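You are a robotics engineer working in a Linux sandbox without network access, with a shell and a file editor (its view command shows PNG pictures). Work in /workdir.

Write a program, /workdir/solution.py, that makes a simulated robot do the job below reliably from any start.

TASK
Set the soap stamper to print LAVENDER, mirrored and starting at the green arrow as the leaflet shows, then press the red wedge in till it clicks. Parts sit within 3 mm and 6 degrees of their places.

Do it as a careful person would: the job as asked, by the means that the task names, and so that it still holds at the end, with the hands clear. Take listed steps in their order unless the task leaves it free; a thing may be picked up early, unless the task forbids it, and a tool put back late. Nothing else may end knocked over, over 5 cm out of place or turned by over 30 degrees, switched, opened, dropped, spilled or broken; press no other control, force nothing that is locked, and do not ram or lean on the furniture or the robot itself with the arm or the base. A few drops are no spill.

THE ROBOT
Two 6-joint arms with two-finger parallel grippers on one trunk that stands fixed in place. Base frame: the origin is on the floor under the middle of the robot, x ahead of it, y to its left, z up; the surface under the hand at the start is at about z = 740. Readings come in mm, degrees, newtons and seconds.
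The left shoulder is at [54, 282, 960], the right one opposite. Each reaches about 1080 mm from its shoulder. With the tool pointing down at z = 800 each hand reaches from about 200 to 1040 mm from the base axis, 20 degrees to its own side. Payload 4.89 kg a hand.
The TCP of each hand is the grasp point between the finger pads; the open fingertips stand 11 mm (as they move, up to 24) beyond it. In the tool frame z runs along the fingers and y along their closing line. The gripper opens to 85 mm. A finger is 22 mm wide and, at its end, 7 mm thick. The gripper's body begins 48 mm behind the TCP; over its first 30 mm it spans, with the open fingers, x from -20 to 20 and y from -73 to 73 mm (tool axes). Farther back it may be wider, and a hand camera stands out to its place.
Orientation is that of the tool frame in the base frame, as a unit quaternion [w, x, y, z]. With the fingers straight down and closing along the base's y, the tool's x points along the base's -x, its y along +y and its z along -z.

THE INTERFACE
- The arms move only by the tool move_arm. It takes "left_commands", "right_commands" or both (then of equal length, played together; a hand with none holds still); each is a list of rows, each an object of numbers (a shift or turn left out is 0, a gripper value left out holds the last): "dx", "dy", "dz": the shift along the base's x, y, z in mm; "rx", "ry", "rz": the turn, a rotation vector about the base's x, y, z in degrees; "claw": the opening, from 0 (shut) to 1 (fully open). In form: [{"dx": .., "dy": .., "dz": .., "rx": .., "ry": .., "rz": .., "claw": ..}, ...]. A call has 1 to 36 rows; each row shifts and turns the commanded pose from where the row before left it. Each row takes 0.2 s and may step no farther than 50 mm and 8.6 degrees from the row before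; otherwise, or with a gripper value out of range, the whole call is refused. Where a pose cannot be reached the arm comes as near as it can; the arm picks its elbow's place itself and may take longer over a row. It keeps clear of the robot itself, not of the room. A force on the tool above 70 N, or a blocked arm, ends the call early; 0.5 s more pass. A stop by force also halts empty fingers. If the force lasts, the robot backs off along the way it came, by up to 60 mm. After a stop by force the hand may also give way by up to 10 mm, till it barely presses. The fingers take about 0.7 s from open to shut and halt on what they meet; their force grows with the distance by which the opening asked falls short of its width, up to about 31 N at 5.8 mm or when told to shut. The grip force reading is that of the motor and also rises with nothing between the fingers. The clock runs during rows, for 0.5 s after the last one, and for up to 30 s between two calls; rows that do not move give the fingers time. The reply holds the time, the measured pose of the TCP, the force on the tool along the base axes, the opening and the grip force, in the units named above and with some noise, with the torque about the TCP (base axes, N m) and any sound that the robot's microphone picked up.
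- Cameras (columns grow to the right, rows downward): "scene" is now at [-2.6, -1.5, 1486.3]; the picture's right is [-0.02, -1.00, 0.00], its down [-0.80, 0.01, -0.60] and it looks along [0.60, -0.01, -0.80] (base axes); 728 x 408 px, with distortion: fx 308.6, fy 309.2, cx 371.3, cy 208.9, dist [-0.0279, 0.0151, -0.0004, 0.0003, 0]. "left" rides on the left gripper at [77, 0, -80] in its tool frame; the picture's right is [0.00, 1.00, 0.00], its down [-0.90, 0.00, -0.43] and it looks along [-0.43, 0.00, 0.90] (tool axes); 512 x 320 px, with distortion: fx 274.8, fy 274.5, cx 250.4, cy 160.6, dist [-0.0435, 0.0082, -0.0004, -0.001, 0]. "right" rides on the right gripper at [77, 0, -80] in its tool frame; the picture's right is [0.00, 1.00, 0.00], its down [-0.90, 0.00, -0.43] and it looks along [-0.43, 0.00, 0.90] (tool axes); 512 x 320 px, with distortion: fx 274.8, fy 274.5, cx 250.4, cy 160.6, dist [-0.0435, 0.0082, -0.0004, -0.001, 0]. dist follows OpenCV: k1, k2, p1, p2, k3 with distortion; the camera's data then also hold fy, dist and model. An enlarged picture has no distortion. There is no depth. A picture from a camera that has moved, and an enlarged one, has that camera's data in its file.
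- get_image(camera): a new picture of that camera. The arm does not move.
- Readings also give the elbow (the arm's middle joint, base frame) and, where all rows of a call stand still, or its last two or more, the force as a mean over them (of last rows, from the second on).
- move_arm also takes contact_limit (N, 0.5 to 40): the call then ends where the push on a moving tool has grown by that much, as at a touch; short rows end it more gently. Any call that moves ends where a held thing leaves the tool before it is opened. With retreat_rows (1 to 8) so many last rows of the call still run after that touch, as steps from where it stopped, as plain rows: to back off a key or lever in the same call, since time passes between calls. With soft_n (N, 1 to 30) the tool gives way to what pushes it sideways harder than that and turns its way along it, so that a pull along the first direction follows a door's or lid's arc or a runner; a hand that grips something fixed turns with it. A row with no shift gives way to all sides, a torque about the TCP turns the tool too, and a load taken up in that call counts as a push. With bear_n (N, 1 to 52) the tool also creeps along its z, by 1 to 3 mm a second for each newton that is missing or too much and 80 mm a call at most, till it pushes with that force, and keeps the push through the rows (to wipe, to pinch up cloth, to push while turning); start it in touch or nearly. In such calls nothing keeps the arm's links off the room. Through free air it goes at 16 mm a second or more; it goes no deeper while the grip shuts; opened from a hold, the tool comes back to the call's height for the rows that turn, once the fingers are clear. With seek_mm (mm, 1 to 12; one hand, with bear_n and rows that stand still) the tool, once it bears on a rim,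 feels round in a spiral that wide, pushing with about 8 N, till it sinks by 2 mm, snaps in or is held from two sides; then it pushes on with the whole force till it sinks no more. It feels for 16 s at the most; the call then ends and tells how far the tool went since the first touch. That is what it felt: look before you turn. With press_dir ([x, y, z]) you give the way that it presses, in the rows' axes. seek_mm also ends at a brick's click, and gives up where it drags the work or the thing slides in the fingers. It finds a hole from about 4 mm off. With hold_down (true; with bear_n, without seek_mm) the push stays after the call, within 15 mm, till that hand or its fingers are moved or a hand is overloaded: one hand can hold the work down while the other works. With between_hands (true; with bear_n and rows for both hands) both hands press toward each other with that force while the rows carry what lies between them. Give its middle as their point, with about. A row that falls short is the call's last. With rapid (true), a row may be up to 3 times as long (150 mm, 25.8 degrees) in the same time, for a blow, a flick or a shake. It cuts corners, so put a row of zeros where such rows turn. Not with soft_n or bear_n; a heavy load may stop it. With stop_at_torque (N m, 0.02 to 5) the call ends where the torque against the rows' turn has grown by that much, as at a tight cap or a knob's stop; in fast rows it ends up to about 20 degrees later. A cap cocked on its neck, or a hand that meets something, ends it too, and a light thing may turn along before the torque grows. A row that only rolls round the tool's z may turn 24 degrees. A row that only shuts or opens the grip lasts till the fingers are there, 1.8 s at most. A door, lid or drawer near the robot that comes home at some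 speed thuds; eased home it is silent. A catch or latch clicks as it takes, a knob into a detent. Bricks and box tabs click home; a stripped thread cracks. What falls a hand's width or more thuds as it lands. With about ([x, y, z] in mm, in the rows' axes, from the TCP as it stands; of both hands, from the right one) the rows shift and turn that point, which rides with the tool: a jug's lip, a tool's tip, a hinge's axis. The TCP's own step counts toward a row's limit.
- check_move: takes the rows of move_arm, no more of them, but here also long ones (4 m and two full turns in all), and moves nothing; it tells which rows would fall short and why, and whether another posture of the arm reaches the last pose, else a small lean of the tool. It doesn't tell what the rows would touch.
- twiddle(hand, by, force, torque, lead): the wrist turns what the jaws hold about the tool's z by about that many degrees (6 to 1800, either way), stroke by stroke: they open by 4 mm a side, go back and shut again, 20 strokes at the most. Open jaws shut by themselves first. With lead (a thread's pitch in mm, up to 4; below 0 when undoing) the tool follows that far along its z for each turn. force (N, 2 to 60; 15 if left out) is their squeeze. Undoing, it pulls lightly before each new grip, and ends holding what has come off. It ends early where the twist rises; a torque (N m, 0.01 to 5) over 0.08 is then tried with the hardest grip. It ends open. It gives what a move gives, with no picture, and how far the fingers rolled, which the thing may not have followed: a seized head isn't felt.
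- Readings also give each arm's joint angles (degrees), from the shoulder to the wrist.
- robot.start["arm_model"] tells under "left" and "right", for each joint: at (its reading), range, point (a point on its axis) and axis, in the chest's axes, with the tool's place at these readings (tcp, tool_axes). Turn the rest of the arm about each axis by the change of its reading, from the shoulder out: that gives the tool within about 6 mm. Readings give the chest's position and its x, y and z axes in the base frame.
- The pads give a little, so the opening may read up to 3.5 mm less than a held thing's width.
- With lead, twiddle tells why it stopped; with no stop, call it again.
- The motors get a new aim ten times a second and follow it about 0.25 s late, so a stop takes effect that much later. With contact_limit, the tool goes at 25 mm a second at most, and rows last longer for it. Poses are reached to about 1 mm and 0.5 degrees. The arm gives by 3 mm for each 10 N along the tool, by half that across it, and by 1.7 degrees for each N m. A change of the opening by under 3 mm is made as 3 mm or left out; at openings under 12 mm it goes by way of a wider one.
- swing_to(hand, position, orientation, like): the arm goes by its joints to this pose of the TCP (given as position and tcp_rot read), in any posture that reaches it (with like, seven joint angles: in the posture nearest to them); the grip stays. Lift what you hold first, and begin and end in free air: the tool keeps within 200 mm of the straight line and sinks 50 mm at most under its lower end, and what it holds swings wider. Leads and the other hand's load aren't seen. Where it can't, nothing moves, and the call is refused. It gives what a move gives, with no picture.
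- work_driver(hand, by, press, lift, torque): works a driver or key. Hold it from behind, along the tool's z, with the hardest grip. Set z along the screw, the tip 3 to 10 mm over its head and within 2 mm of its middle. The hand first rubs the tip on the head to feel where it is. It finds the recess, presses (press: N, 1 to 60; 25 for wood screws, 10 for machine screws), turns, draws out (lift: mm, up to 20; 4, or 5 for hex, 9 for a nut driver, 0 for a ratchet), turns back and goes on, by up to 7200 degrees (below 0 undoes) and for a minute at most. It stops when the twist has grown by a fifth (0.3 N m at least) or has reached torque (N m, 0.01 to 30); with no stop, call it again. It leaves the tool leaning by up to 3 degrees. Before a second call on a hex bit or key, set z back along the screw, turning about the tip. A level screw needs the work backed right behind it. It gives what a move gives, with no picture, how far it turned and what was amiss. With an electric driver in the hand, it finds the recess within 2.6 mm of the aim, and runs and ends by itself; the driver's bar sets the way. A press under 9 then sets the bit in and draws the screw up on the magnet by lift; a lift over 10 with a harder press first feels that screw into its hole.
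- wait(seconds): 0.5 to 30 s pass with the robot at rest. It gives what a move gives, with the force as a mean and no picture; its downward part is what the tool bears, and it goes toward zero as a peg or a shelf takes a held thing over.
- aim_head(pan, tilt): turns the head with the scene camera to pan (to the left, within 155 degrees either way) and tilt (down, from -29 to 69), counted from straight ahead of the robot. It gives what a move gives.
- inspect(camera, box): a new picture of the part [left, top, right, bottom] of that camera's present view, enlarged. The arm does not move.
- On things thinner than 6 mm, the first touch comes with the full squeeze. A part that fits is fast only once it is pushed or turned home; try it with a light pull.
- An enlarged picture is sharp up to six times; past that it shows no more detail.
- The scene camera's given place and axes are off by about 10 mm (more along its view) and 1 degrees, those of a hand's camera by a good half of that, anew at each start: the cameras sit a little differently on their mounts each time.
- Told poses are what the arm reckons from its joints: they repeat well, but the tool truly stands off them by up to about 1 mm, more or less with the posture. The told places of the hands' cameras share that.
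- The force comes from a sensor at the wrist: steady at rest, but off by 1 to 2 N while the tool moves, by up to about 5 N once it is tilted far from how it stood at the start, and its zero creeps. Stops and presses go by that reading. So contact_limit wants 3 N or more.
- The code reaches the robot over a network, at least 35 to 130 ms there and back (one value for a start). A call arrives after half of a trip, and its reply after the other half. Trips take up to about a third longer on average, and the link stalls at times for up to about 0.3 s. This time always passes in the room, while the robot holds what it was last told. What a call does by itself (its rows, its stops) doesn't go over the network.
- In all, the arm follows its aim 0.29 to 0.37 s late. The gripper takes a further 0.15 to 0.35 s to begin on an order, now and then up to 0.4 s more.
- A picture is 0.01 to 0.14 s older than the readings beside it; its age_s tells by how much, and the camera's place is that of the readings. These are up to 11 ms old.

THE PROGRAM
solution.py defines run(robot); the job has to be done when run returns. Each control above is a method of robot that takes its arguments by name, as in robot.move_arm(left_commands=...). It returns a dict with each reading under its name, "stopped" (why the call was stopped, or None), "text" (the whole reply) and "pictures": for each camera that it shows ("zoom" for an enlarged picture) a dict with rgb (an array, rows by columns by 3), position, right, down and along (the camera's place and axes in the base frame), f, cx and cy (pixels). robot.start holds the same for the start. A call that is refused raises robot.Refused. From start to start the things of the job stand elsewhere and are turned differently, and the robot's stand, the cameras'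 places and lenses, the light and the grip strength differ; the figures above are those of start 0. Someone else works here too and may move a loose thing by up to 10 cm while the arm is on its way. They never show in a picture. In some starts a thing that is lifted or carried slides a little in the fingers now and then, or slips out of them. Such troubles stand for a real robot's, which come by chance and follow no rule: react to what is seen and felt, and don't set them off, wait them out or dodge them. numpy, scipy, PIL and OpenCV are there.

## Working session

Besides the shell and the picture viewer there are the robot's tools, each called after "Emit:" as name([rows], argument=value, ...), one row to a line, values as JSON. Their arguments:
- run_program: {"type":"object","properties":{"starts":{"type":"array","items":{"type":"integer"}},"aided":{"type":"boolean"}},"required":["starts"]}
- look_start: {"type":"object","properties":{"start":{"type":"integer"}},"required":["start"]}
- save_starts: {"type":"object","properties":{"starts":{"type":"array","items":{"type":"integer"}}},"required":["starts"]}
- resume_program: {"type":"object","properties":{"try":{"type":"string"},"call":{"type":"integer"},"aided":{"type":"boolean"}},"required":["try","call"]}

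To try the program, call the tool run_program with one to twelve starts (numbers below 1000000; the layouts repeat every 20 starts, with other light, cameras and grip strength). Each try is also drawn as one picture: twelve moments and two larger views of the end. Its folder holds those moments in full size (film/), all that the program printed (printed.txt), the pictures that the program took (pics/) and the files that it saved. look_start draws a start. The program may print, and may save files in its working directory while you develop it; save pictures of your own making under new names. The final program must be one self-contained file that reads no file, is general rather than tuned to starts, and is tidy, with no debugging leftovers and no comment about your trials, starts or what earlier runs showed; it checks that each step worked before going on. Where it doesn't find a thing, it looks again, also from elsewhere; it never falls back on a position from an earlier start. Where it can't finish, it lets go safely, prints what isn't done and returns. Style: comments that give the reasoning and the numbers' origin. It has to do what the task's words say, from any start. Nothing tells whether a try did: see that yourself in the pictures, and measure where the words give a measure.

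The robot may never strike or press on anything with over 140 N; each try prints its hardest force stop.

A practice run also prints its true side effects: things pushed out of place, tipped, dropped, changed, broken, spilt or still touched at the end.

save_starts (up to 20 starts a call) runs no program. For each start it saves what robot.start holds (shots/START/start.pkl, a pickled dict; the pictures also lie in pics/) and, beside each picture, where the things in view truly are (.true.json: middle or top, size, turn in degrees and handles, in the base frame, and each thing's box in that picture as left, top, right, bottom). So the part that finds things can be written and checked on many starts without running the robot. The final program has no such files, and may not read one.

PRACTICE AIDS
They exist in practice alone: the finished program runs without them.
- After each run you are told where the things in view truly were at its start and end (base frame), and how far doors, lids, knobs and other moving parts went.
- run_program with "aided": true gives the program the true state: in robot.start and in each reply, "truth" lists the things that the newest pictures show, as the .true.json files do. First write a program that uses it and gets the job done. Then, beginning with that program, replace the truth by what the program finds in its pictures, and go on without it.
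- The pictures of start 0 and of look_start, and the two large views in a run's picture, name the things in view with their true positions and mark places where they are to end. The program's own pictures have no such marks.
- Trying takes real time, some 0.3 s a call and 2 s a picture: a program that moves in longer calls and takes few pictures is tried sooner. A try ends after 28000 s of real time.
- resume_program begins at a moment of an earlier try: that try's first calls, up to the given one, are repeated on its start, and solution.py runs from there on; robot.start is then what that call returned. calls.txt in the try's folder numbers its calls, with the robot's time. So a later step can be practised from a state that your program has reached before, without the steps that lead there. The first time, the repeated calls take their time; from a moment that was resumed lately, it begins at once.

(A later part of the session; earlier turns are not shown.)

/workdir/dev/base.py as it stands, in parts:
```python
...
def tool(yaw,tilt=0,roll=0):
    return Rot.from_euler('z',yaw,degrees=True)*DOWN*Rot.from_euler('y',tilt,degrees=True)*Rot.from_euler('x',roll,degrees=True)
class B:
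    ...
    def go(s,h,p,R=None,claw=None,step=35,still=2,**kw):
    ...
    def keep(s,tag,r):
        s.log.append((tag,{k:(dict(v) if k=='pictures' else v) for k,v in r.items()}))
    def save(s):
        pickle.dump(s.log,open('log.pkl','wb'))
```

View /workdir/runs/003_start0/pics/004_zoom.png

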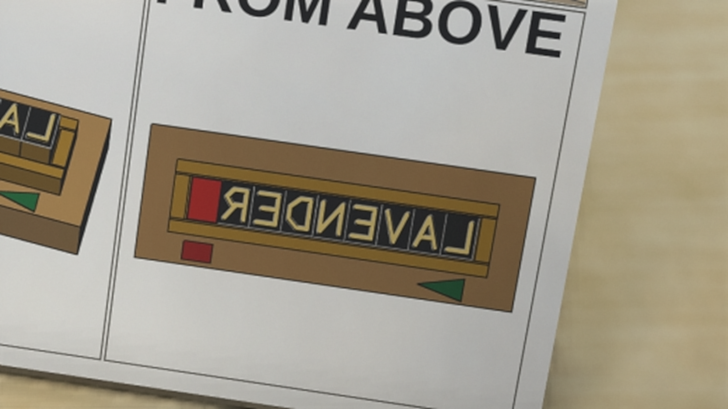

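View /workdir/runs/003_start0/pics/008_zoom.png

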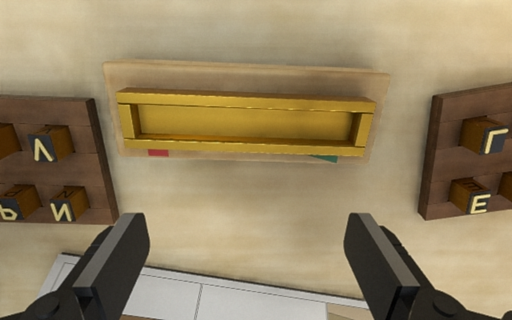

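View /workdir/runs/003_start0/pics/010_zoom.png

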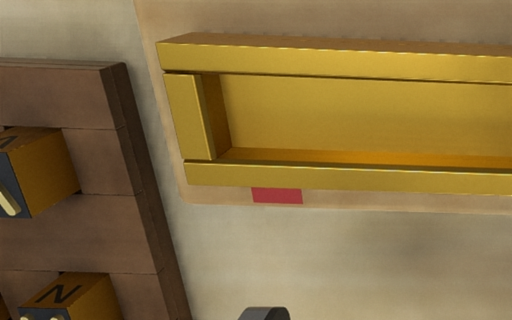

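View /workdir/runs/003_start0/pics/011_zoom.png

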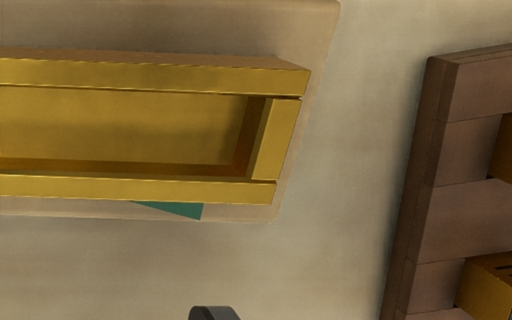

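View /workdir/runs/003_start0/pics/021_zoom.png

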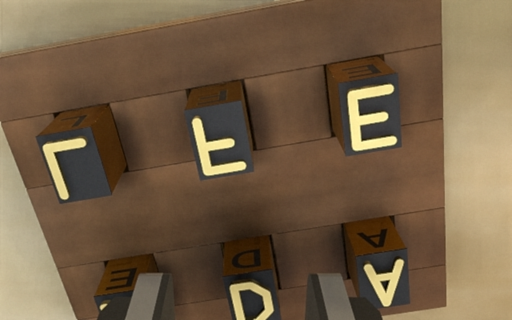

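View /workdir/runs/003_start0/pics/026_zoom.png

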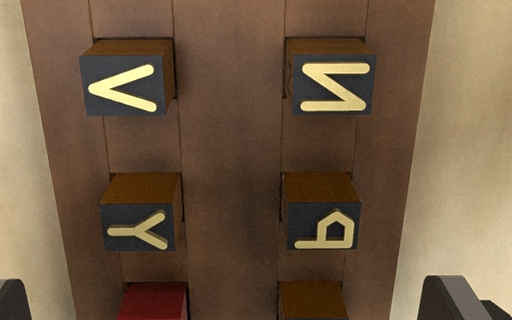

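```bash
cd /workdir; cat dev/base.py > solution.py; cat >> solution.py <<'EOF'
def run(robot):
    b=B(robot)
    b.go('right',[560,-300,1019])
    def shot(h,tag,boxes):
        for bx in boxes:
            r=robot.inspect(camera=h,box=bx); b.keep(tag,r)
    def view(h,tag,c,yaw,tilt,dist,boxes,roll=0):
        R=tool(yaw,tilt,roll)
        cam=np.array([77,0,-80.]);al=np.array([-0.431,0,0.902])
        p=np.array(c)-R.apply(cam+al*dist)
        b.go(h,p,R,still=3); shot(h,tag,boxes)
    full=[[128,80,384,240]]
    b.go('left',[558,194,900])
    for yaw,tilt in [(0,0),(0,25),(70,0),(140,10),(70,25),(-70,0),(-140,10),(-70,25)]:
        view('left','case',[558,194,772],yaw,tilt,230,full)
    b.go('left',[558,100,900],tool(0))
    for yaw,tilt in [(0,0),(0,25),(70,0),(130,10),(70,25),(-70,0),(-160,10),(-70,25)]:
        view('left','st',[525,-19,780],yaw,tilt,210,full)
    view('left','stz',[525,-19,780],0,25,170,[[100,110,260,210],[250,110,410,210]])
    b.go('left',[558,250,950],tool(0))
    for yaw,tilt in [(0,0),(0,25),(70,0),(140,10),(-70,0),(-140,10)]:
        view('right','caseR',[571,-200,772],yaw,tilt,230,full)
    r=robot.get_image(camera='right');b.keep('raw',r);print(r.keys(), {k:v for k,v in r['pictures']['right'].items() if k!='rgb'})
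    b.save()
EOF
```

```text
(no output)
```

Emit:
run_program(starts=[0])

```text
start 0: the program ran to its end; ended at 79 s after 52 calls; force stops 0; side effects: none; picture: runs/004_start0/film.png
truly, at the start (base frame, mm): stamper block middle [525.0, -19.0, 763.0], turned 88.0 degrees; letter l block middle [539.0, 150.0, 761.0], turned -80.0 degrees; letter a block middle [576.0, 238.0, 761.0], turned -80.0 degrees; letter v block middle [546.0, -159.0, 761.0], turned -92.0 degrees; letter e block middle [525.0, 229.0, 761.0], turned -80.0 degrees; letter n block middle [598.0, -161.0, 761.0], turned -92.0 degrees; letter d block middle [583.0, 199.0, 761.0], turned -80.0 degrees; letter e block middle [590.0, 159.0, 761.0], turned -80.0 degrees; letter r block middle [595.0, -241.0, 761.0], turned -92.0 degrees; red wedge middle [543.0, -239.0, 759.0], turned -92.0 degrees; letter f block middle [532.0, 189.0, 761.0], turned -80.0 degrees; letter p block middle [597.0, -201.0, 761.0], turned -92.0 degrees; left type case middle [558.0, 194.0, 746.0], turned -80.0 degrees; letter y block middle [545.0, -199.0, 761.0], turned -92.0 degrees; right type case middle [571.0, -200.0, 746.0], turned -92.0 degrees; stamp leaflet middle [809.0, -19.0, 873.0], turned -103.0 degrees
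truly, at the end (base frame, mm): stamper block middle [525.0, -19.0, 763.0], turned 88.0 degrees; letter l block middle [539.0, 150.0, 761.0], turned -80.0 degrees; letter a block middle [576.0, 238.0, 761.0], turned -80.0 degrees; letter v block middle [546.0, -159.0, 761.0], turned -92.0 degrees; letter e block middle [525.0, 229.0, 761.0], turned -80.0 degrees; letter n block middle [598.0, -161.0, 761.0], turned -92.0 degrees; letter d block middle [583.0, 199.0, 761.0], turned -80.0 degrees; letter e block middle [590.0, 159.0, 761.0], turned -80.0 degrees; letter r block middle [595.0, -241.0, 761.0], turned -92.0 degrees; red wedge middle [543.0, -239.0, 759.0], turned -92.0 degrees; letter y block middle [545.0, -199.0, 761.0], turned -92.0 degrees; letter p block middle [597.0, -201.0, 761.0], turned -92.0 degrees; right type case middle [571.0, -200.0, 746.0], turned -92.0 degrees; letter f block middle [532.0, 189.0, 761.0], turned -80.0 degrees; left type case middle [558.0, 194.0, 746.0], turned -80.0 degrees; stamp leaflet middle [809.0, -19.0, 873.0], turned -103.0 degrees
90.1, 102.1]
go left [521.3 -14.6 890.1] -> [522.0, -14.5, 889.4] [0.039, 0.904, -0.419, 0.077] [0.2, -0.2, -0.1] 85.2 None 42.9 [] [29.6, 23.3, 0.0, 104.2, 136.7, 86.3, 160.2]
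go left [536.6  12.9 884.9] -> [535.7, 12.8, 884.8] [-0.179, -0.558, 0.8, -0.126] [-0.6, 0.1, 0.1] 85.2 None 45.9 [] [18.3, 24.2, 0.0, 104.0, 127.5, 64.8, 88.0]
go left [520.4  -6.3 889.4] -> [519.8, -7.0, 890.1] [-0.001, 0.572, 0.82, -0.001] [0.4, 0.2, -0.3] 85.2 None 50.9 [] [30.5, 25.5, 0.0, 97.1, 122.5, 89.8, -39.4]
go left [519.6 -20.9 890.1] -> [519.7, -21.4, 890.5] [-0.015, 0.981, 0.171, 0.084] [0.0, -0.4, -0.8] 85.2 None 54.7 [] [34.8, 25.7, 0.0, 99.1, 130.5, 98.0, -125.8]
go left [536.6 -50.9 884.9] -> [537.3, -51.1, 884.1] [-0.177, 0.561, 0.799, 0.126] [0.6, -0.6, -0.9] 85.2 None 58.5 [] [37.9, 43.0, 0.0, 66.5, 88.0, 103.2, -29.7]
go left [559.4 -19.  844.9] -> [558.8, -19.4, 845.1] [-0.215, -0.002, 0.977, 0.0] [-0.5, 1.2, 0.6] 85.2 None 61.7 [] [25.8, 42.4, 0.0, 73.3, 93.2, 79.5, 23.9]
go left [558 250 950] -> [558.7, 250.1, 949.9] [-0.002, 0.002, 1.0, -0.001] [0.4, 0.1, 0.2] 85.2 None 64.8 [] [4.1, 8.9, 0.0, 109.7, 118.4, 89.9, 3.9]
go right [ 548.9 -200.   899.5] -> [549.1, -200.1, 899.8] [0.0, 0.0, 1.0, 0.0] [0.4, -0.2, 0.7] 85.2 None 67.2 [] [9.7, 13.9, 0.0, 112.1, 126.1, 90.0, 9.7]
go right [ 604.8 -200.   896.9] -> [604.0, -200.0, 897.6] [-0.216, 0.0, 0.976, 0.0] [-0.3, -0.5, 0.2] 85.2 None 69.4 [] [7.5, 31.5, 0.0, 83.1, 89.8, 86.9, 6.8]
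go right [ 563.4 -220.8  899.5] -> [563.3, -221.0, 899.5] [0.0, -0.573, 0.82, -0.002] [0.7, -0.1, 0.0] 85.2 None 72.8 [] [7.3, 14.6, 0.0, 111.4, 126.1, 90.2, -62.6]
go right [ 570.7 -199.8  901.4] -> [570.7, -199.8, 900.9] [0.031, 0.936, -0.34, 0.081] [0.1, 0.0, 0.2] 85.2 None 76.0 [] [13.0, 15.5, 0.0, 112.4, 133.7, 98.0, -127.5]
go right [ 563.4 -179.2  899.5] -> [568.3, -191.7, 900.5] [0.026, 0.996, 0.062, 0.063] [0.0, -0.2, 0.0] 85.2 None 78.2 [] [12.0, 14.8, 0.0, 113.3, 134.9, 93.9, -175.3]
go right [ 570.7 -200.2  901.4] -> [568.0, -190.6, 900.5] [0.026, 0.996, 0.062, 0.063] [0.1, -0.5, 0.3] 85.2 None 79.2 [] [12.1, 14.9, 0.0, 113.3, 134.9, 94.0, -175.2]
dict_keys(['stopped', 'text', 'taken', 'pictures']) {'position': array([ 632.2, -176.6,  989.5]), 'right': array([ 0.1186, -0.9912,  0.0583]), 'down': array([-0.9444, -0.0945,  0.3149]), 'along': array([-0.3067, -0.0924, -0.9473]), 'f': 274.8, 'cx': 250.4, 'cy': 160.6, 'fy': 274.5, 'dist': array([-0.0435,  0.0082, -0.0004, -0.001 ,  0.    ]), 'model': 'radial', 'age_s': 0.049}
```

```bash
cd /workdir; cat > /tmp/a.py <<'EOF'
import pickle,cv2,numpy as np
L=pickle.load(open('runs/004_start0/log.pkl','rb'))
print(len(L),L[0][1].keys(),L[0][1]['text'],L[0][1]['taken'])
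ims=[list(r['pictures'].values())[0]['rgb'][:,:,::-1] for t,r in L]
cv2.imwrite('pics/m1.png',np.vstack([np.hstack(ims[i*3:i*3+3]) for i in range(6)][:3]))
cv2.imwrite('pics/m2.png',np.vstack([np.hstack(ims[i*3:i*3+3]) for i in range(8)][3:7]))
EOF
python3 /tmp/a.py
```

```text
Traceback (most recent call last):
  File "/tmp/a.py", line 3, in <module>
    print(len(L),L[0][1].keys(),L[0][1]['text'],L[0][1]['taken'])
                                                ~~~~~~~^^^^^^^^^
KeyError: 'taken'
```

View /workdir/pics/m1.png

```text
The path /workdir/pics/m1.png does not exist. Please provide a valid path.
```

View /workdir/pics/m2.png

```text
The path /workdir/pics/m2.png does not exist. Please provide a valid path.
```

```bash
cd /workdir; sed -i "s/,L\[0\]\[1\]\['taken'\]/,L[-1][1]['taken'],L[-1][1]['text']/" /tmp/a.py; python3 /tmp/a.py
```

```text
25 dict_keys(['stopped', 'text', '1.97 times; it has an f, cx and cy of its own', 'pictures']) 1.97 times; it has an f, cx and cy of its own  taken
```

View /workdir/pics/m1.png

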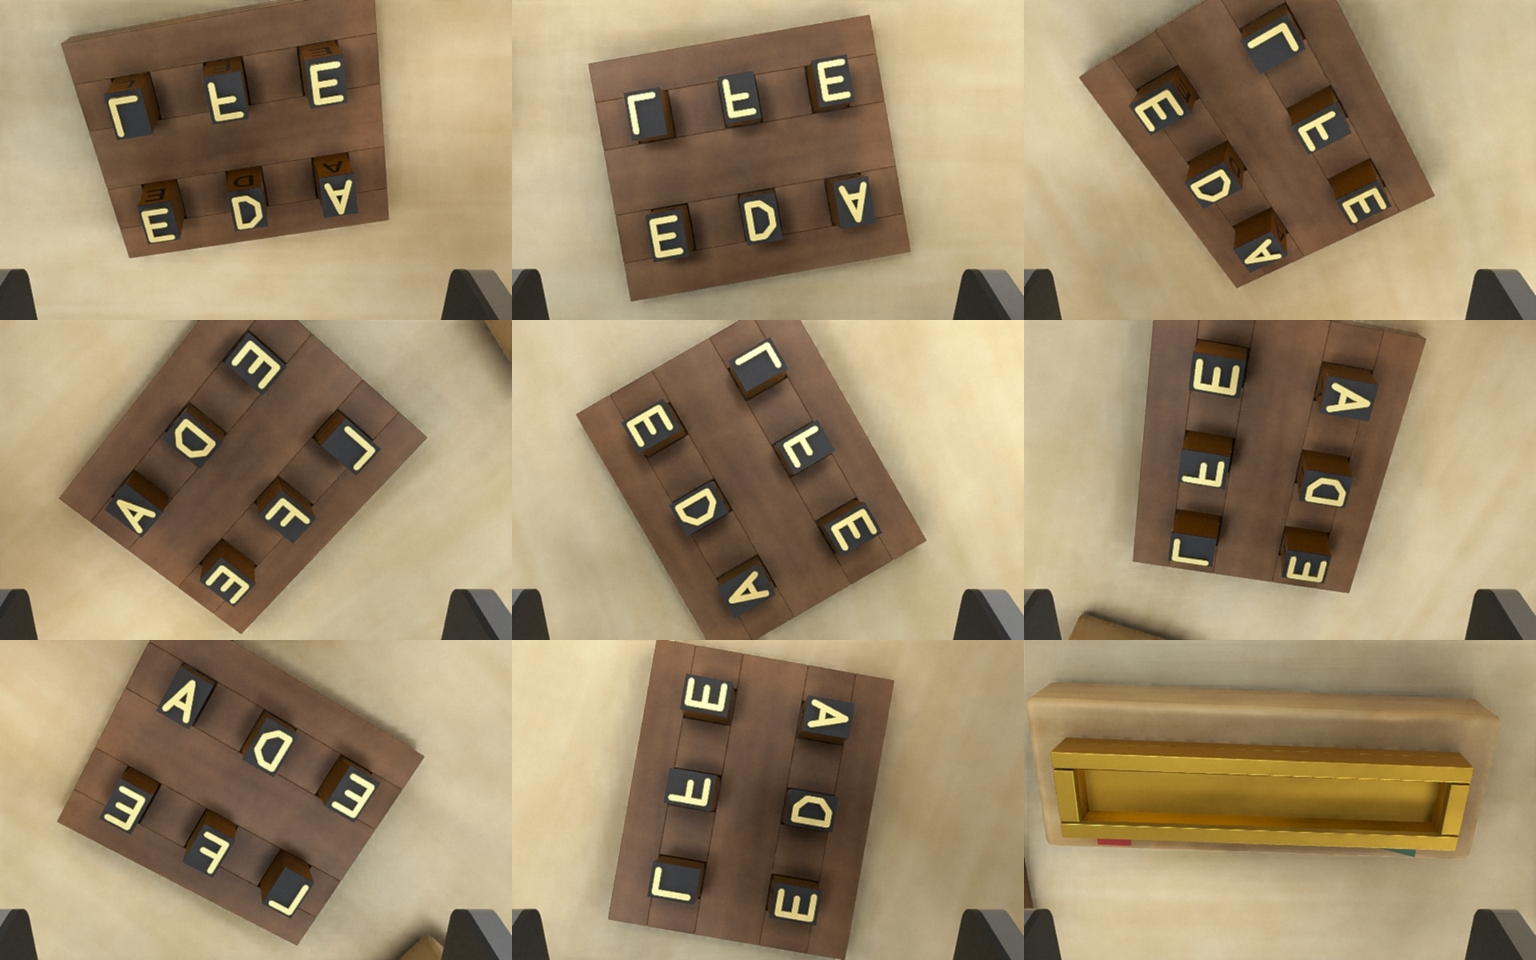

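View /workdir/pics/m2.png

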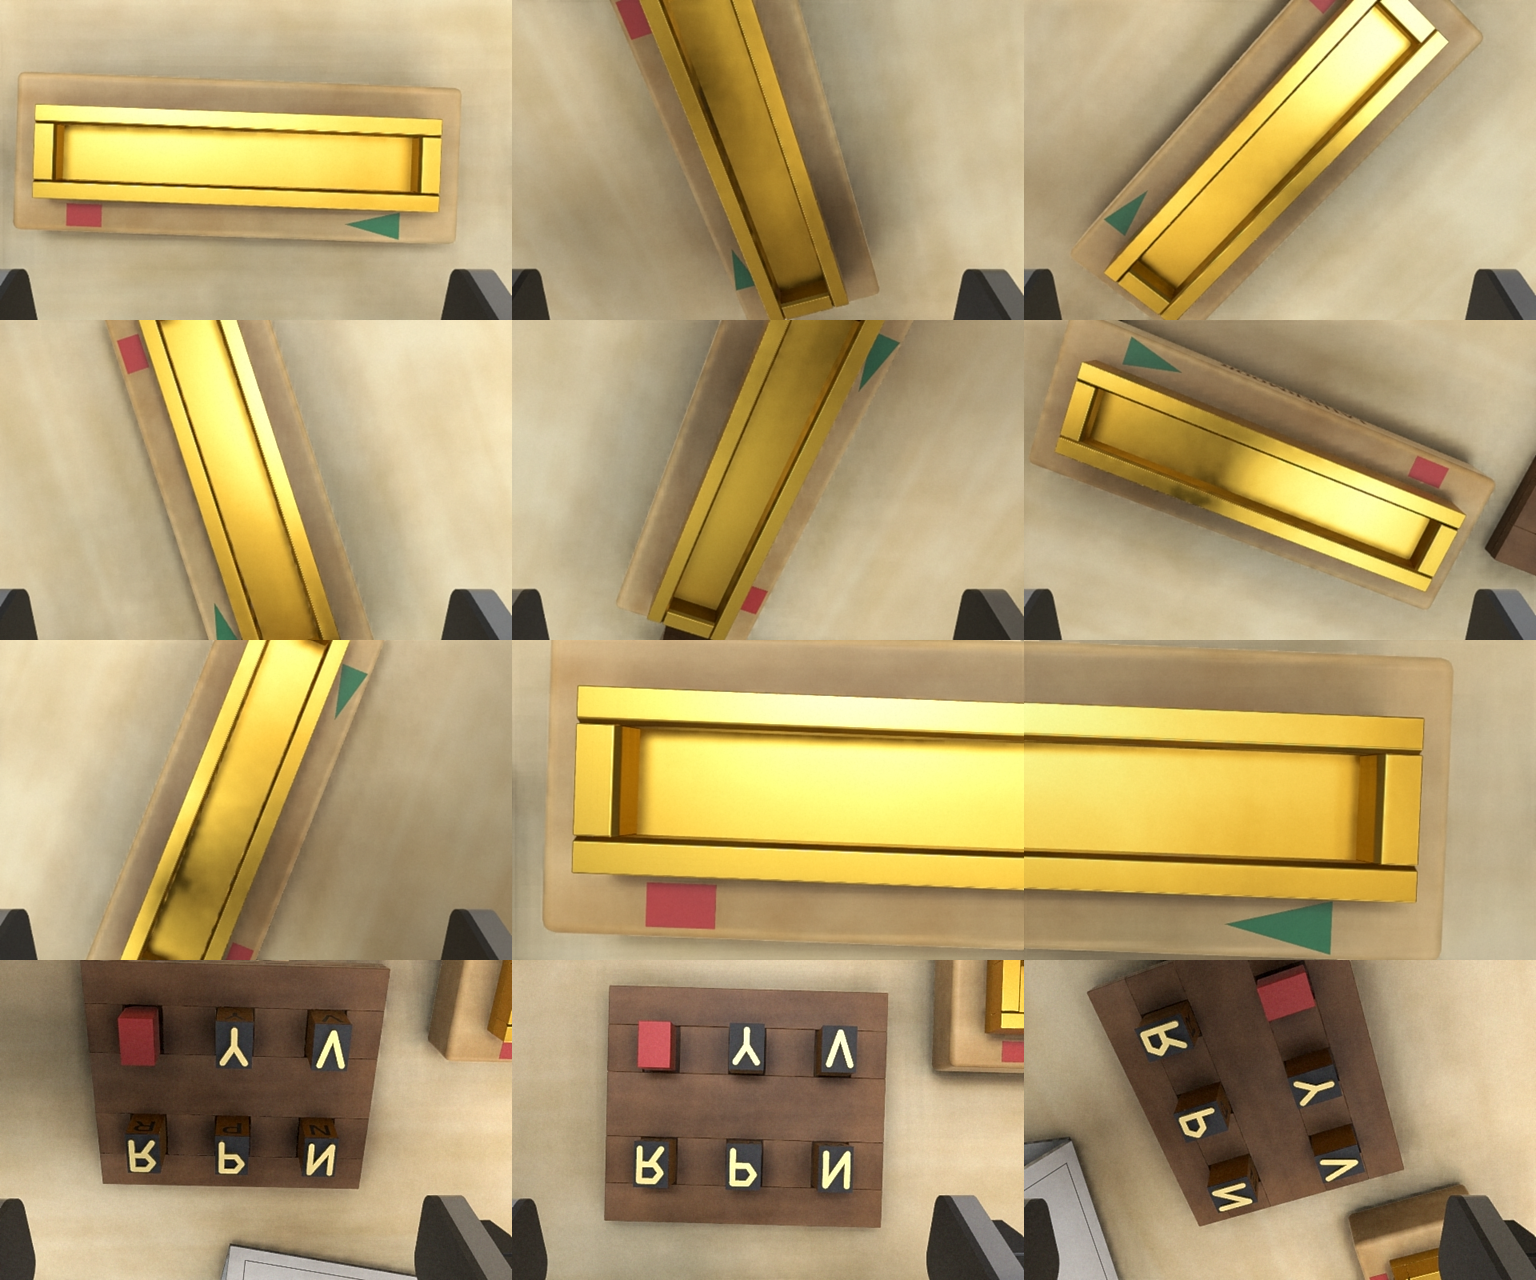

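```bash
cd /workdir; cat > dev/cal1.py <<'EOF'
import pickle,cv2,numpy as np
from scipy.spatial.transform import Rotation as Rot
from scipy.optimize import least_squares
L=pickle.load(open('runs/004_start0/log.pkl','rb'))
def pic(i): return list(L[i][1]['pictures'].values())[0]
def cam(p,d):
    R=np.c_[p['right'],p['down'],p['along']]
    return np.array(p['position'])+R@d[:3], R@Rot.from_rotvec(d[3:6],degrees=True).as_matrix()
def proj(p,d,X):
    c,R=cam(p,d);Y=(X-c)@R
    k=1+(d[6] if len(d)>6 else 0)
    return Y[...,:2]/Y[...,2:]*p['f']*k+[p['cx'],p['cy']]
def blobs(p):
    g=p['rgb'].astype(np.float32).mean(2)
    m=(g>135).astype(np.uint8)
    n,lab,st,ce=cv2.connectedComponentsWithStats(m)
    return np.array([ce[i] for i in range(1,n) if 100<st[i,4]<1200])
def run(idx,X0,fk=False):
    obs=[]
    for i in idx:
        p=pic(i);b=blobs(p);u=proj(p,np.zeros(6),X0)
        for j in range(len(X0)):
            dd=np.linalg.norm(b-u[j],axis=1);k=dd.argmin()
            if dd[k]<35 and 22<b[k][1]<298:obs.append((i,j,b[k]))
    n=7 if fk else 6
    def res(v):
        X=v[n:].reshape(-1,3)
        return np.concatenate([proj(pic(i),v[:n],X[j])-u for i,j,u in obs])
    s=least_squares(res,np.r_[np.zeros(n),X0.ravel()],loss='soft_l1')
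    cov=np.linalg.inv(s.jac.T@s.jac)*s.fun.std()**2
    print(len(obs),s.fun.std().round(2),s.x[:n].round(3),np.sqrt(np.diag(cov))[:n].round(3));print(s.x[n:].reshape(-1,3).round(2))
    r=s.fun.reshape(-1,2)
    for i in idx: print(i,r[[o[0]==i for o in obs]].mean(0).round(2),r[[o[0]==i for o in obs]].std(0).round(2))
    return s.x[:n]
if __name__=='__main__':
    XL=np.array([[539,150,774],[576,238,774],[525,229,774],[583,199,774],[590,159,774],[532,189,774.]])
    XR=np.array([[546,-159,774],[598,-161,774],[595,-241,774],[597,-201,774],[545,-199,774.]])
    print({k:v for k,v in pic(0).items() if k!='rgb'})
    run(range(8),XL);run(range(8),XL,True);run(range(18,23),XR)
EOF
python3 dev/cal1.py
```

```text
{'position': array([459.1, 196.1, 980. ]), 'right': array([1.e-04, 1.e+00, 0.e+00]), 'down': array([ 9.023e-01, -1.000e-04,  4.311e-01]), 'along': array([ 0.4311,  0.    , -0.9023]), 'f': 541.1, 'cx': 244.1, 'cy': 161.0, 'age_s': 0.047}
48 0.18 [ 1.810e-01  1.198e+00 -3.456e+01 -3.100e-02  4.550e-01 -2.200e-01] [0.558 0.353 5.113 0.075 0.122 0.36 ]
[[533.21 140.2  774.65]
 [577.81 246.04 774.79]
 [519.34 234.07 774.54]
 [587.22 199.57 774.72]
 [595.58 152.9  774.77]
 [529.99 187.75 774.7 ]]
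0 [0.02 0.15] [0.1  0.08]
1 [ 0.04 -0.01] [0.06 0.03]
2 [-0.22 -0.05] [0.08 0.12]
3 [0.35 0.2 ] [0.09 0.1 ]
4 [-0.14 -0.03] [0.1  0.05]
5 [ 0.19 -0.21] [0.2 0.1]
6 [-0.06 -0.01] [0.09 0.12]
7 [-0.16 -0.04] [0.06 0.07]
48 0.18 [ 2.090e-01  1.062e+00 -3.746e+01 -5.900e-02  4.440e-01 -1.840e-01
  1.200e-02] [0.562 0.37  5.628 0.078 0.121 0.358 0.009]
[[533.18 140.22 774.56]
 [577.84 246.01 774.73]
 [519.38 234.09 774.47]
 [587.21 199.55 774.7 ]
 [595.54 152.89 774.71]
 [530.   187.77 774.68]]
0 [0.02 0.14] [0.1  0.08]
1 [ 0.04 -0.  ] [0.05 0.03]
2 [-0.21 -0.05] [0.09 0.11]
3 [0.34 0.2 ] [0.1  0.09]
4 [-0.14 -0.03] [0.1  0.05]
5 [ 0.18 -0.21] [0.22 0.1 ]
6 [-0.05 -0.01] [0.08 0.1 ]
7 [-0.15 -0.04] [0.07 0.08]
25 0.12 [ 4.768  5.821 -2.243 -0.533  0.064  0.466] [0.381 0.366 0.975 0.088 0.098 0.206]
[[ 546.41 -158.17  774.55]
 [ 597.52 -159.95  774.62]
 [ 595.45 -240.27  774.82]
 [ 597.81 -201.23  774.86]
 [ 545.94 -197.98  774.44]]
18 [-0.12  0.06] [0.07 0.09]
19 [0.09 0.  ] [0.09 0.12]
20 [ 0.12 -0.08] [0.11 0.1 ]
21 [-0.13 -0.  ] [0.05 0.09]
22 [0.04 0.02] [0.12 0.05]
```

```bash
cd /workdir; cat > dev/cal2.py <<'EOF'
import sys;sys.path.insert(0,'dev')
from cal1 import *
XL=np.array([[539,150,774],[576,238,774],[525,229,774],[583,199,774],[590,159,774],[532,189,774.]])
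obs=[]
for i in range(8):
    p=pic(i);b=blobs(p);u=proj(p,np.zeros(6),XL)
    for j in range(6):
        dd=np.linalg.norm(b-u[j],axis=1);k=dd.argmin();obs.append((i,j,b[k]))
def res(v):
    X=v[6:].reshape(-1,3)
    return np.r_[np.concatenate([proj(pic(i),v[:6],X[j])-u for i,j,u in obs]),30*(np.linalg.norm(X[2]-X[4])-95.41)]
s=least_squares(res,np.r_[np.zeros(6),XL.ravel()]);d=s.x[:6];print(d,s.x[6:].reshape(-1,3),s.fun.std())
np.save('dev/dL.npy',d)
def rect(p,d,c,yaw,z,w,h,res=8):
    a=np.radians(yaw);ex=np.array([np.cos(a),np.sin(a),0]);ey=np.array([-np.sin(a),np.cos(a),0])
    xs=(np.arange(int(w*res))+.5)/res-w/2;ys=h/2-(np.arange(int(h*res))+.5)/res
    X=np.array([c[0],c[1],z])+xs[None,:,None]*ex+ys[:,None,None]*ey
    u=proj(p,d,X).astype(np.float32)
    return cv2.remap(p['rgb'],u[...,0],u[...,1],cv2.INTER_CUBIC)[:,:,::-1]
ims=[rect(pic(i),d,[525,-19],88,786,190,60,5) for i in range(8,18)]
cv2.imwrite('pics/m1.png',np.vstack([np.hstack(ims[i*2:i*2+2]) for i in range(5)]))
EOF
python3 dev/cal2.py
```

```text
[ 0.8316765   1.00003885  3.26357205 -0.05238224  0.28405349  0.1163784 ] [[536.43319043 148.23251314 774.44099934]
 [575.19259166 238.6621424  774.59990967]
 [525.05283375 228.72472353 774.40768754]
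 [583.02080064 198.80906813 774.49472822]
 [589.94313125 158.77943889 774.52789242]
 [533.92897585 188.99887104 774.50737461]] 0.24181685022451338
```

View /workdir/pics/m1.png

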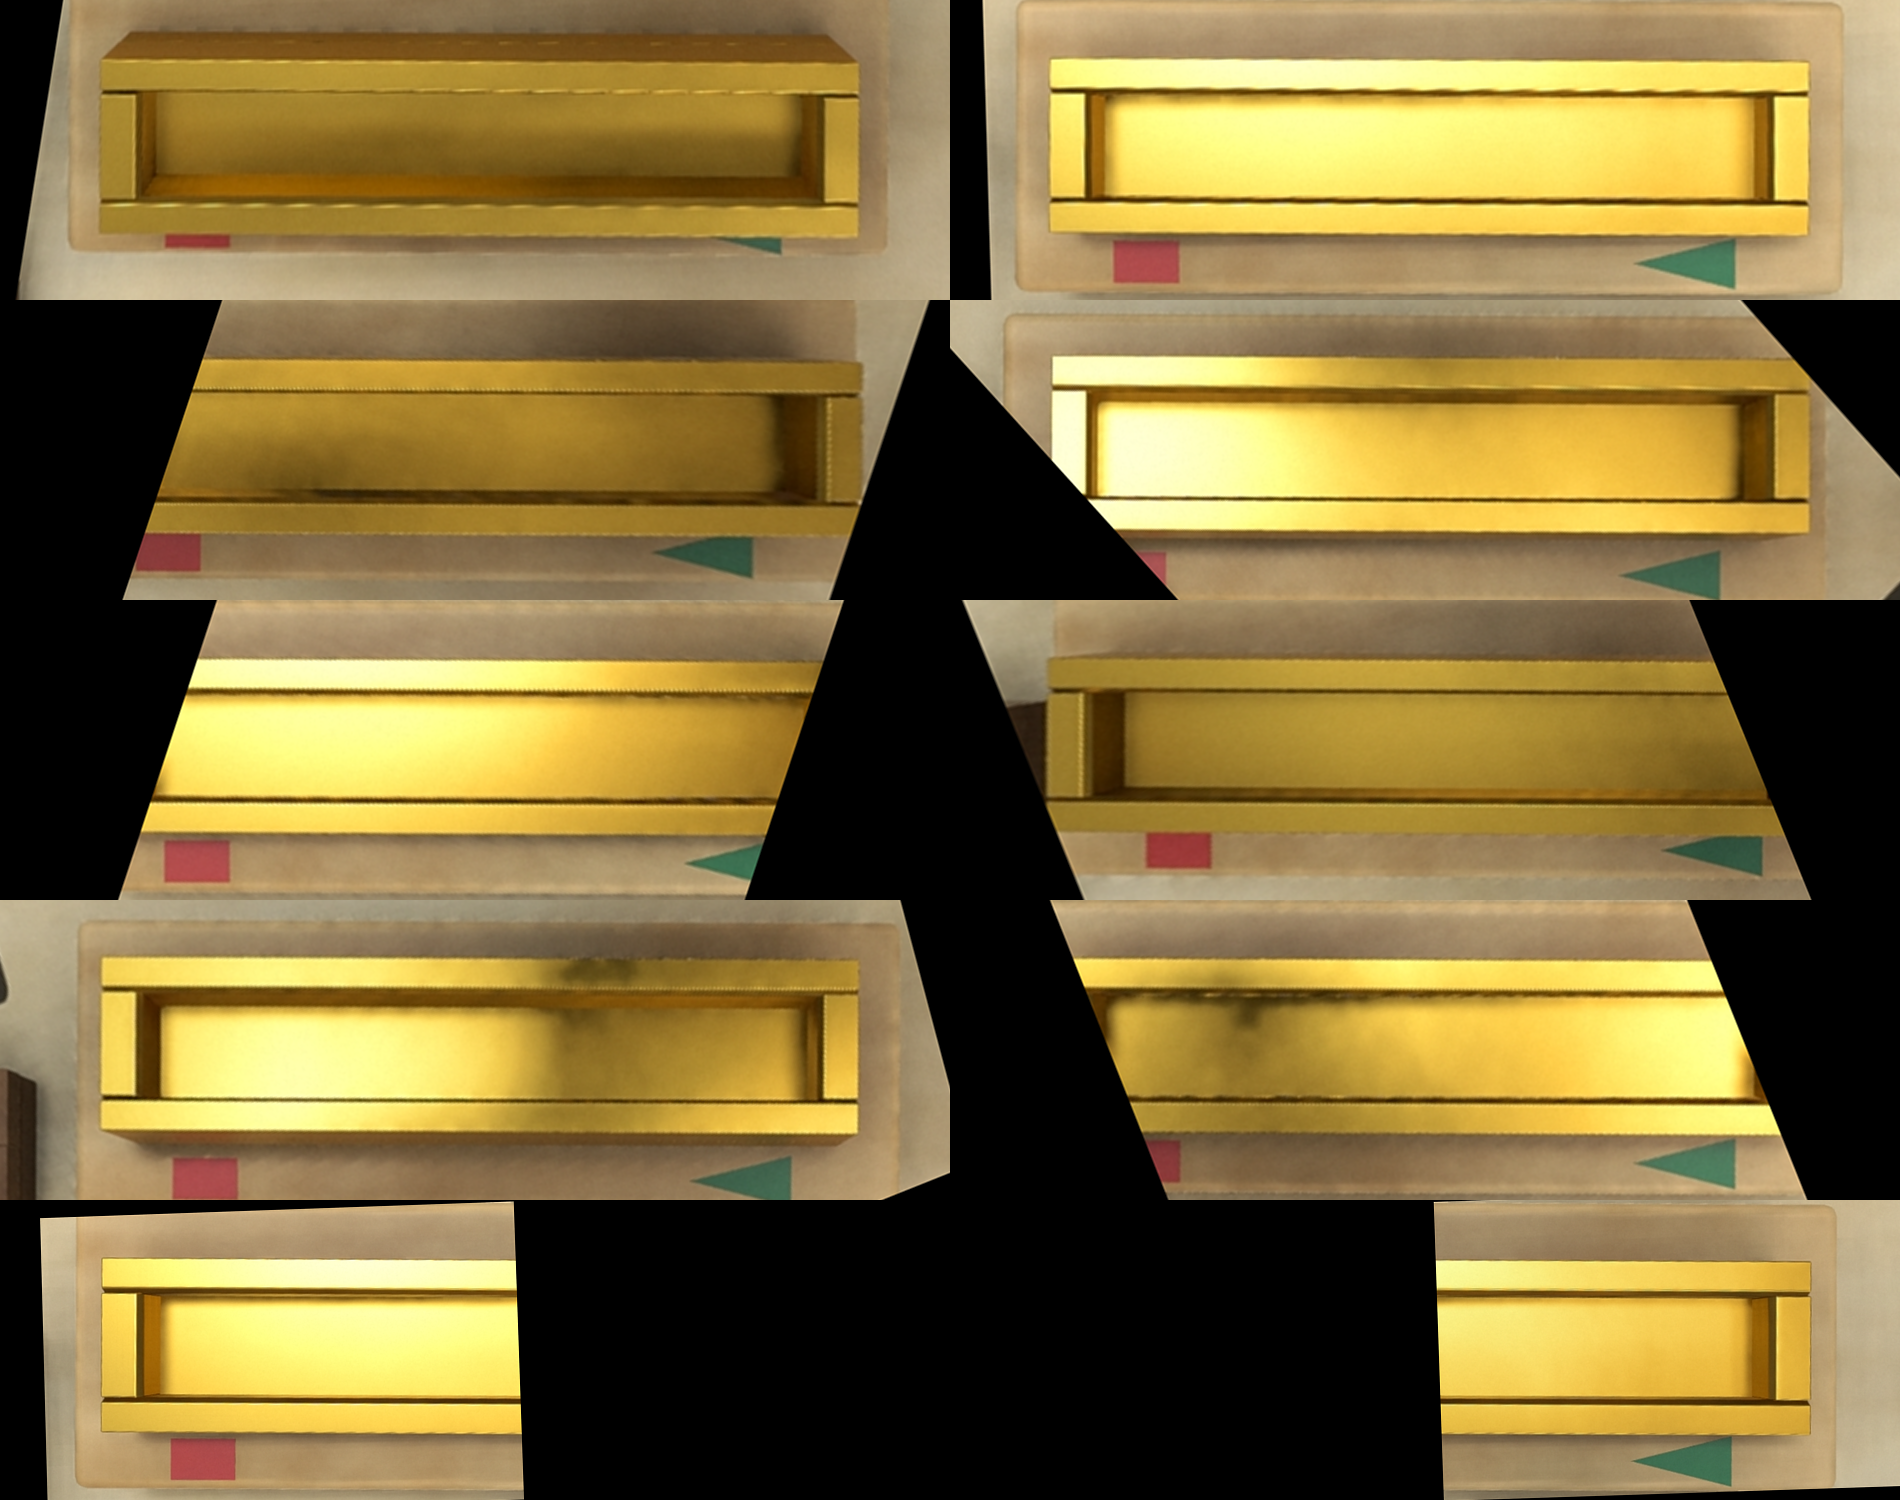

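```bash
cd /workdir; cat > dev/cal3.py <<'EOF'
import sys;sys.path.insert(0,'dev')
from cal1 import *
d=np.load('dev/dL.npy')
def rect(p,d,c,yaw,z,w,h,res=8):
    a=np.radians(yaw);ex=np.array([np.cos(a),np.sin(a),0]);ey=np.array([-np.sin(a),np.cos(a),0])
    xs=(np.arange(int(w*res))+.5)/res-w/2;ys=h/2-(np.arange(int(h*res))+.5)/res
    X=np.array([c[0],c[1],z])+xs[None,:,None]*ex+ys[:,None,None]*ey
    u=proj(p,d,X).astype(np.float32)
    return cv2.remap(p['rgb'],u[...,0],u[...,1],cv2.INTER_CUBIC)[:,:,::-1].copy()
def grid(im,w,h,res,st=5):
    for x in np.arange(-100,101,st):
        c=int((x+w/2)*res)
        if 0<=c<im.shape[1]: im[:8,c]=0;im[-8:,c]=0;cv2.putText(im,str(x),(c,20),0,.35,(255,0,0))
    for y in np.arange(-100,101,st):
        c=int((h/2-y)*res)
        if 0<=c<im.shape[0]: im[c,:8]=0;im[c,-8:]=0;cv2.putText(im,str(y),(10,c),0,.35,(255,0,0))
    return im
if __name__=='__main__':
    a=np.radians(87.9);ex=np.array([np.cos(a),np.sin(a)])
    c=np.array([524.3,-18.1])
    i1=grid(rect(pic(16),d,c-65*ex,87.9,786,40,50,20),40,50,20)
    i2=grid(rect(pic(17),d,c+65*ex,87.9,786,40,50,20),40,50,20)
    cv2.imwrite('pics/m1.png',np.hstack([i1,i2]))
    print(cam(pic(16),d)[0],cam(pic(17),d)[0])
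EOF
python3 dev/cal3.py
```

```text
[523.44201998 -17.15841181 947.55211718] [523.44210315 -17.15841181 947.55220035]
```

View /workdir/pics/m1.png

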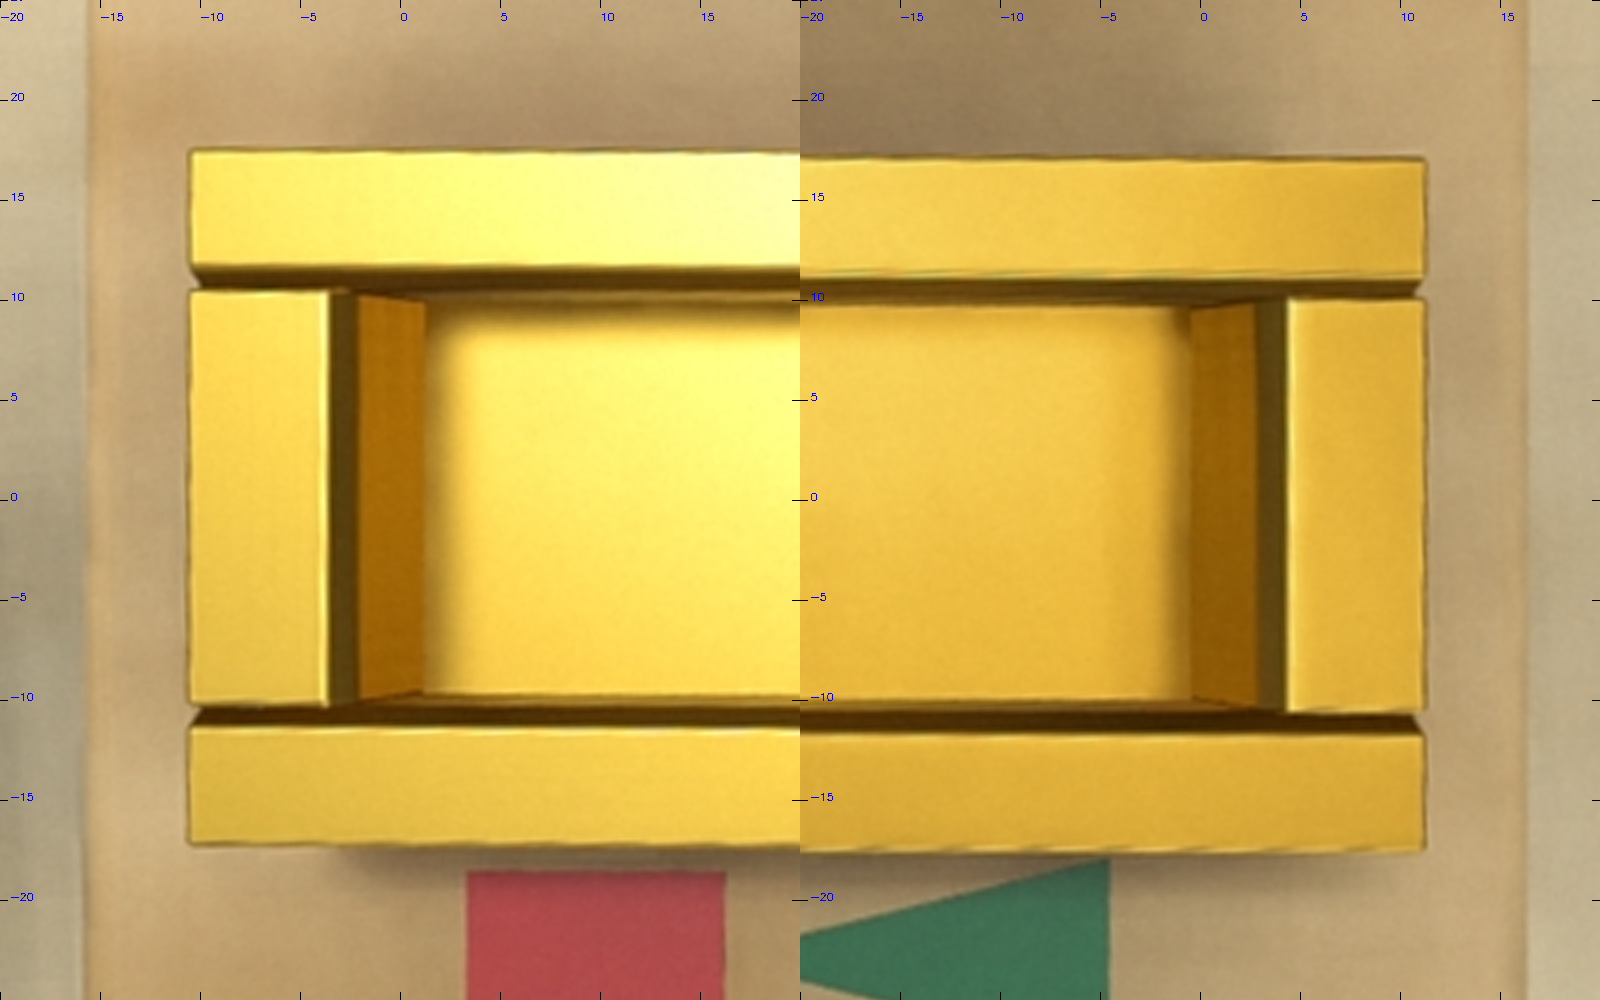

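```bash
cd /workdir; cat dev/base.py > solution.py; cat >> solution.py <<'EOF'
def run(robot):
    b=B(robot)
    b.go('right',[560,-400,1019])
    def shot(h,tag,boxes):
        for bx in boxes:
            r=robot.inspect(camera=h,box=bx); b.keep(tag,r)
    def view(h,tag,c,yaw,tilt,dist,boxes,roll=0):
        R=tool(yaw,tilt,roll)
        cam=np.array([77,0,-80.]);al=np.array([-0.431,0,0.902])
        p=np.array(c)-R.apply(cam+al*dist)
        b.go(h,p,R,still=3); shot(h,tag,boxes)
    b.go('left',[558,194,900])
    for t in robot.start['truth']:
        if 'letter' in t['name'] or 'wedge' in t['name']:
            c=t['centre'][:2]+[774]
            view('left',t['name'],c,0,25.5,150,[[207,133,293,187]])
    c=[543,-239,765]
    view('left','w',c,0,0,170,[[207,133,293,187]])
    view('left','w',c,-90,-15,170,[[207,133,293,187]])
    c=[546,-159,765]
    view('left','v',c,0,-15,170,[[207,133,293,187]])
    b.go('left',[558,194,900],tool(0))
    b.save()
EOF
```

```text
(no output)
```

Emit:
run_program(starts=[0], aided=true)

```text
start 0: the program ran to its end; ended at 53 s after 33 calls; force stops 0; side effects: none; picture: runs/005_start0/film.png
truly, at the start (base frame, mm): stamper block middle [525.0, -19.0, 763.0], turned 88.0 degrees; letter l block middle [539.0, 150.0, 761.0], turned -80.0 degrees; letter a block middle [576.0, 238.0, 761.0], turned -80.0 degrees; letter v block middle [546.0, -159.0, 761.0], turned -92.0 degrees; letter e block middle [525.0, 229.0, 761.0], turned -80.0 degrees; letter n block middle [598.0, -161.0, 761.0], turned -92.0 degrees; letter d block middle [583.0, 199.0, 761.0], turned -80.0 degrees; letter e block middle [590.0, 159.0, 761.0], turned -80.0 degrees; letter r block middle [595.0, -241.0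, 761.0], turned -92.0 degrees; red wedge middle [543.0, -239.0, 759.0], turned -92.0 degrees; letter f block middle [532.0, 189.0, 761.0], turned -80.0 degrees; letter p block middle [597.0, -201.0, 761.0], turned -92.0 degrees; left type case middle [558.0, 194.0, 746.0], turned -80.0 degrees; letter y block middle [545.0, -199.0, 761.0], turned -92.0 degrees; right type case middle [571.0, -200.0, 746.0], turned -92.0 degrees; stamp leaflet middle [809.0, -19.0, 873.0], turned -103.0 degrees
truly, at the end (base frame, mm): stamper block middle [525.0, -19.0, 763.0], turned 88.0 degrees; letter l block middle [539.0, 150.0, 761.0], turned -80.0 degrees; letter a block middle [576.0, 238.0, 761.0], turned -80.0 degrees; letter v block middle [546.0, -159.0, 761.0], turned -92.0 degrees; letter e block middle [525.0, 229.0, 761.0], turned -80.0 degrees; letter n block middle [598.0, -161.0, 761.0], turned -92.0 degrees; letter d block middle [583.0, 199.0, 761.0], turned -80.0 degrees; letter e block middle [590.0, 159.0, 761.0], turned -80.0 degrees; letter r block middle [595.0, -241.0, 761.0], turned -92.0 degrees; red wedge middle [543.0, -239.0, 759.0], turned -92.0 degrees; letter f block middle [532.0, 189.0, 761.0], turned -80.0 degrees; left type case middle [558.0, 194.0, 746.0], turned -80.0 degrees; letter y block middle [545.0, -199.0, 761.0], turned -92.0 degrees; letter p block middle [597.0, -201.0, 761.0], turned -92.0 degrees; stamp leaflet middle [809.0, -19.0, 873.0], turned -103.0 degrees; right type case middle [571.0, -200.0, 746.0], turned -92.0 degrees
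75, 0.001] [-0.1, 1.6, 0.8] 85.2 None 6.6 [] [12.2, 36.0, 0.0, 89.0, 99.9, 84.9, 11.0]
go left [611.  238.  818.6] -> [611.5, 238.3, 818.6] [-0.221, 0.0, 0.975, 0.001] [0.3, 1.5, 0.6] 85.2 None 8.6 [] [4.2, 36.6, 0.0, 87.7, 98.8, 88.3, 3.8]
go left [ 581.  -159.   818.6] -> [580.8, -159.2, 818.6] [-0.221, 0.002, 0.975, -0.001] [-0.8, 1.3, 1.4] 85.2 None 12.4 [] [33.7, 60.2, 0.0, 44.2, 82.7, 76.0, 30.9]
go left [560.  229.  818.6] -> [560.8, 230.0, 819.1] [-0.221, -0.004, 0.975, 0.0] [-0.1, 0.3, 0.7] 85.2 None 16.2 [] [5.2, 31.4, 0.0, 96.8, 102.8, 87.6, 5.1]
go left [ 633.  -161.   818.6] -> [633.1, -162.0, 818.5] [-0.221, 0.001, 0.975, -0.001] [0.1, 1.8, 0.1] 85.2 None 20.0 [] [32.0, 69.9, 0.0, 24.8, 72.7, 76.7, 29.3]
go left [618.  199.  818.6] -> [617.1, 199.7, 818.9] [-0.221, 0.001, 0.975, -0.001] [0.1, 0.6, 0.6] 85.2 None 23.6 [] [7.3, 38.5, 0.0, 84.4, 97.5, 86.7, 6.4]
go left [625.  159.  818.6] -> [625.0, 158.7, 817.9] [-0.221, 0.001, 0.975, -0.001] [0.4, 1.3, 0.6] 85.2 None 25.4 [] [10.6, 41.0, 0.0, 79.9, 95.8, 85.3, 9.4]
go left [ 630.  -241.   818.6] -> [628.4, -197.8, 819.0] [-0.219, -0.003, 0.976, -0.001] [0.2, 2.1, 0.4] 85.2 None 28.5 [] [34.1, 81.4, 0.0, 1.1, 61.3, 76.0, 31.8]
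go left [ 578.  -239.   818.6] -> [578.0, -238.0, 818.4] [-0.22, 0.002, 0.976, 0.0] [-0.2, 1.4, 0.1] 85.2 None 30.3 [] [38.1, 74.6, 0.0, 15.5, 69.6, 74.7, 35.2]
go left [567.  189.  818.6] -> [568.1, 188.0, 818.4] [-0.22, 0.002, 0.976, 0.0] [-0.1, 1.1, 0.4] 85.2 None 34.5 [] [9.0, 33.7, 0.0, 93.0, 101.6, 86.2, 8.0]
go left [ 632.  -201.   818.6] -> [629.2, -195.8, 818.3] [-0.221, -0.002, 0.975, -0.002] [0.0, 0.9, 0.8] 85.2 None 37.9 [] [33.9, 80.4, 0.0, 3.4, 62.4, 75.8, 31.5]
go left [ 580.  -199.   818.6] -> [580.7, -198.6, 818.9] [-0.221, -0.001, 0.975, -0.002] [0.4, 0.9, 0.6] 85.2 None 39.7 [] [35.9, 65.7, 0.0, 33.3, 78.1, 75.2, 33.3]
go left [ 546.7 -239.   838.3] -> [546.3, -238.8, 838.9] [0.002, -0.001, 1.0, 0.0] [1.0, 0.2, -0.4] 85.2 None 41.9 [] [44.2, 53.0, 0.0, 57.2, 110.3, 90.1, 44.3]
go left [ 543.  -223.6  836.8] -> [542.6, -223.7, 836.6] [0.095, 0.702, 0.7, -0.091] [0.2, -0.1, 0.5] 85.2 None 45.7 [] [40.1, 46.3, 0.0, 74.5, 131.0, 78.8, -49.0]
go left [ 530.6 -159.   836.8] -> [530.7, -159.1, 836.3] [0.128, -0.001, 0.992, -0.001] [0.3, -1.7, -0.7] 85.2 None 49.5 [] [43.8, 41.1, 0.0, 84.6, 136.5, 100.0, 43.0]
go left [558 194 900] -> [558.0, 194.6, 899.5] [0.001, 0.0, 1.0, 0.001] [0.3, -0.3, -0.5] 85.2 None 53.1 [] [10.2, 15.2, 0.0, 110.5, 125.8, 90.1, 10.2]
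```

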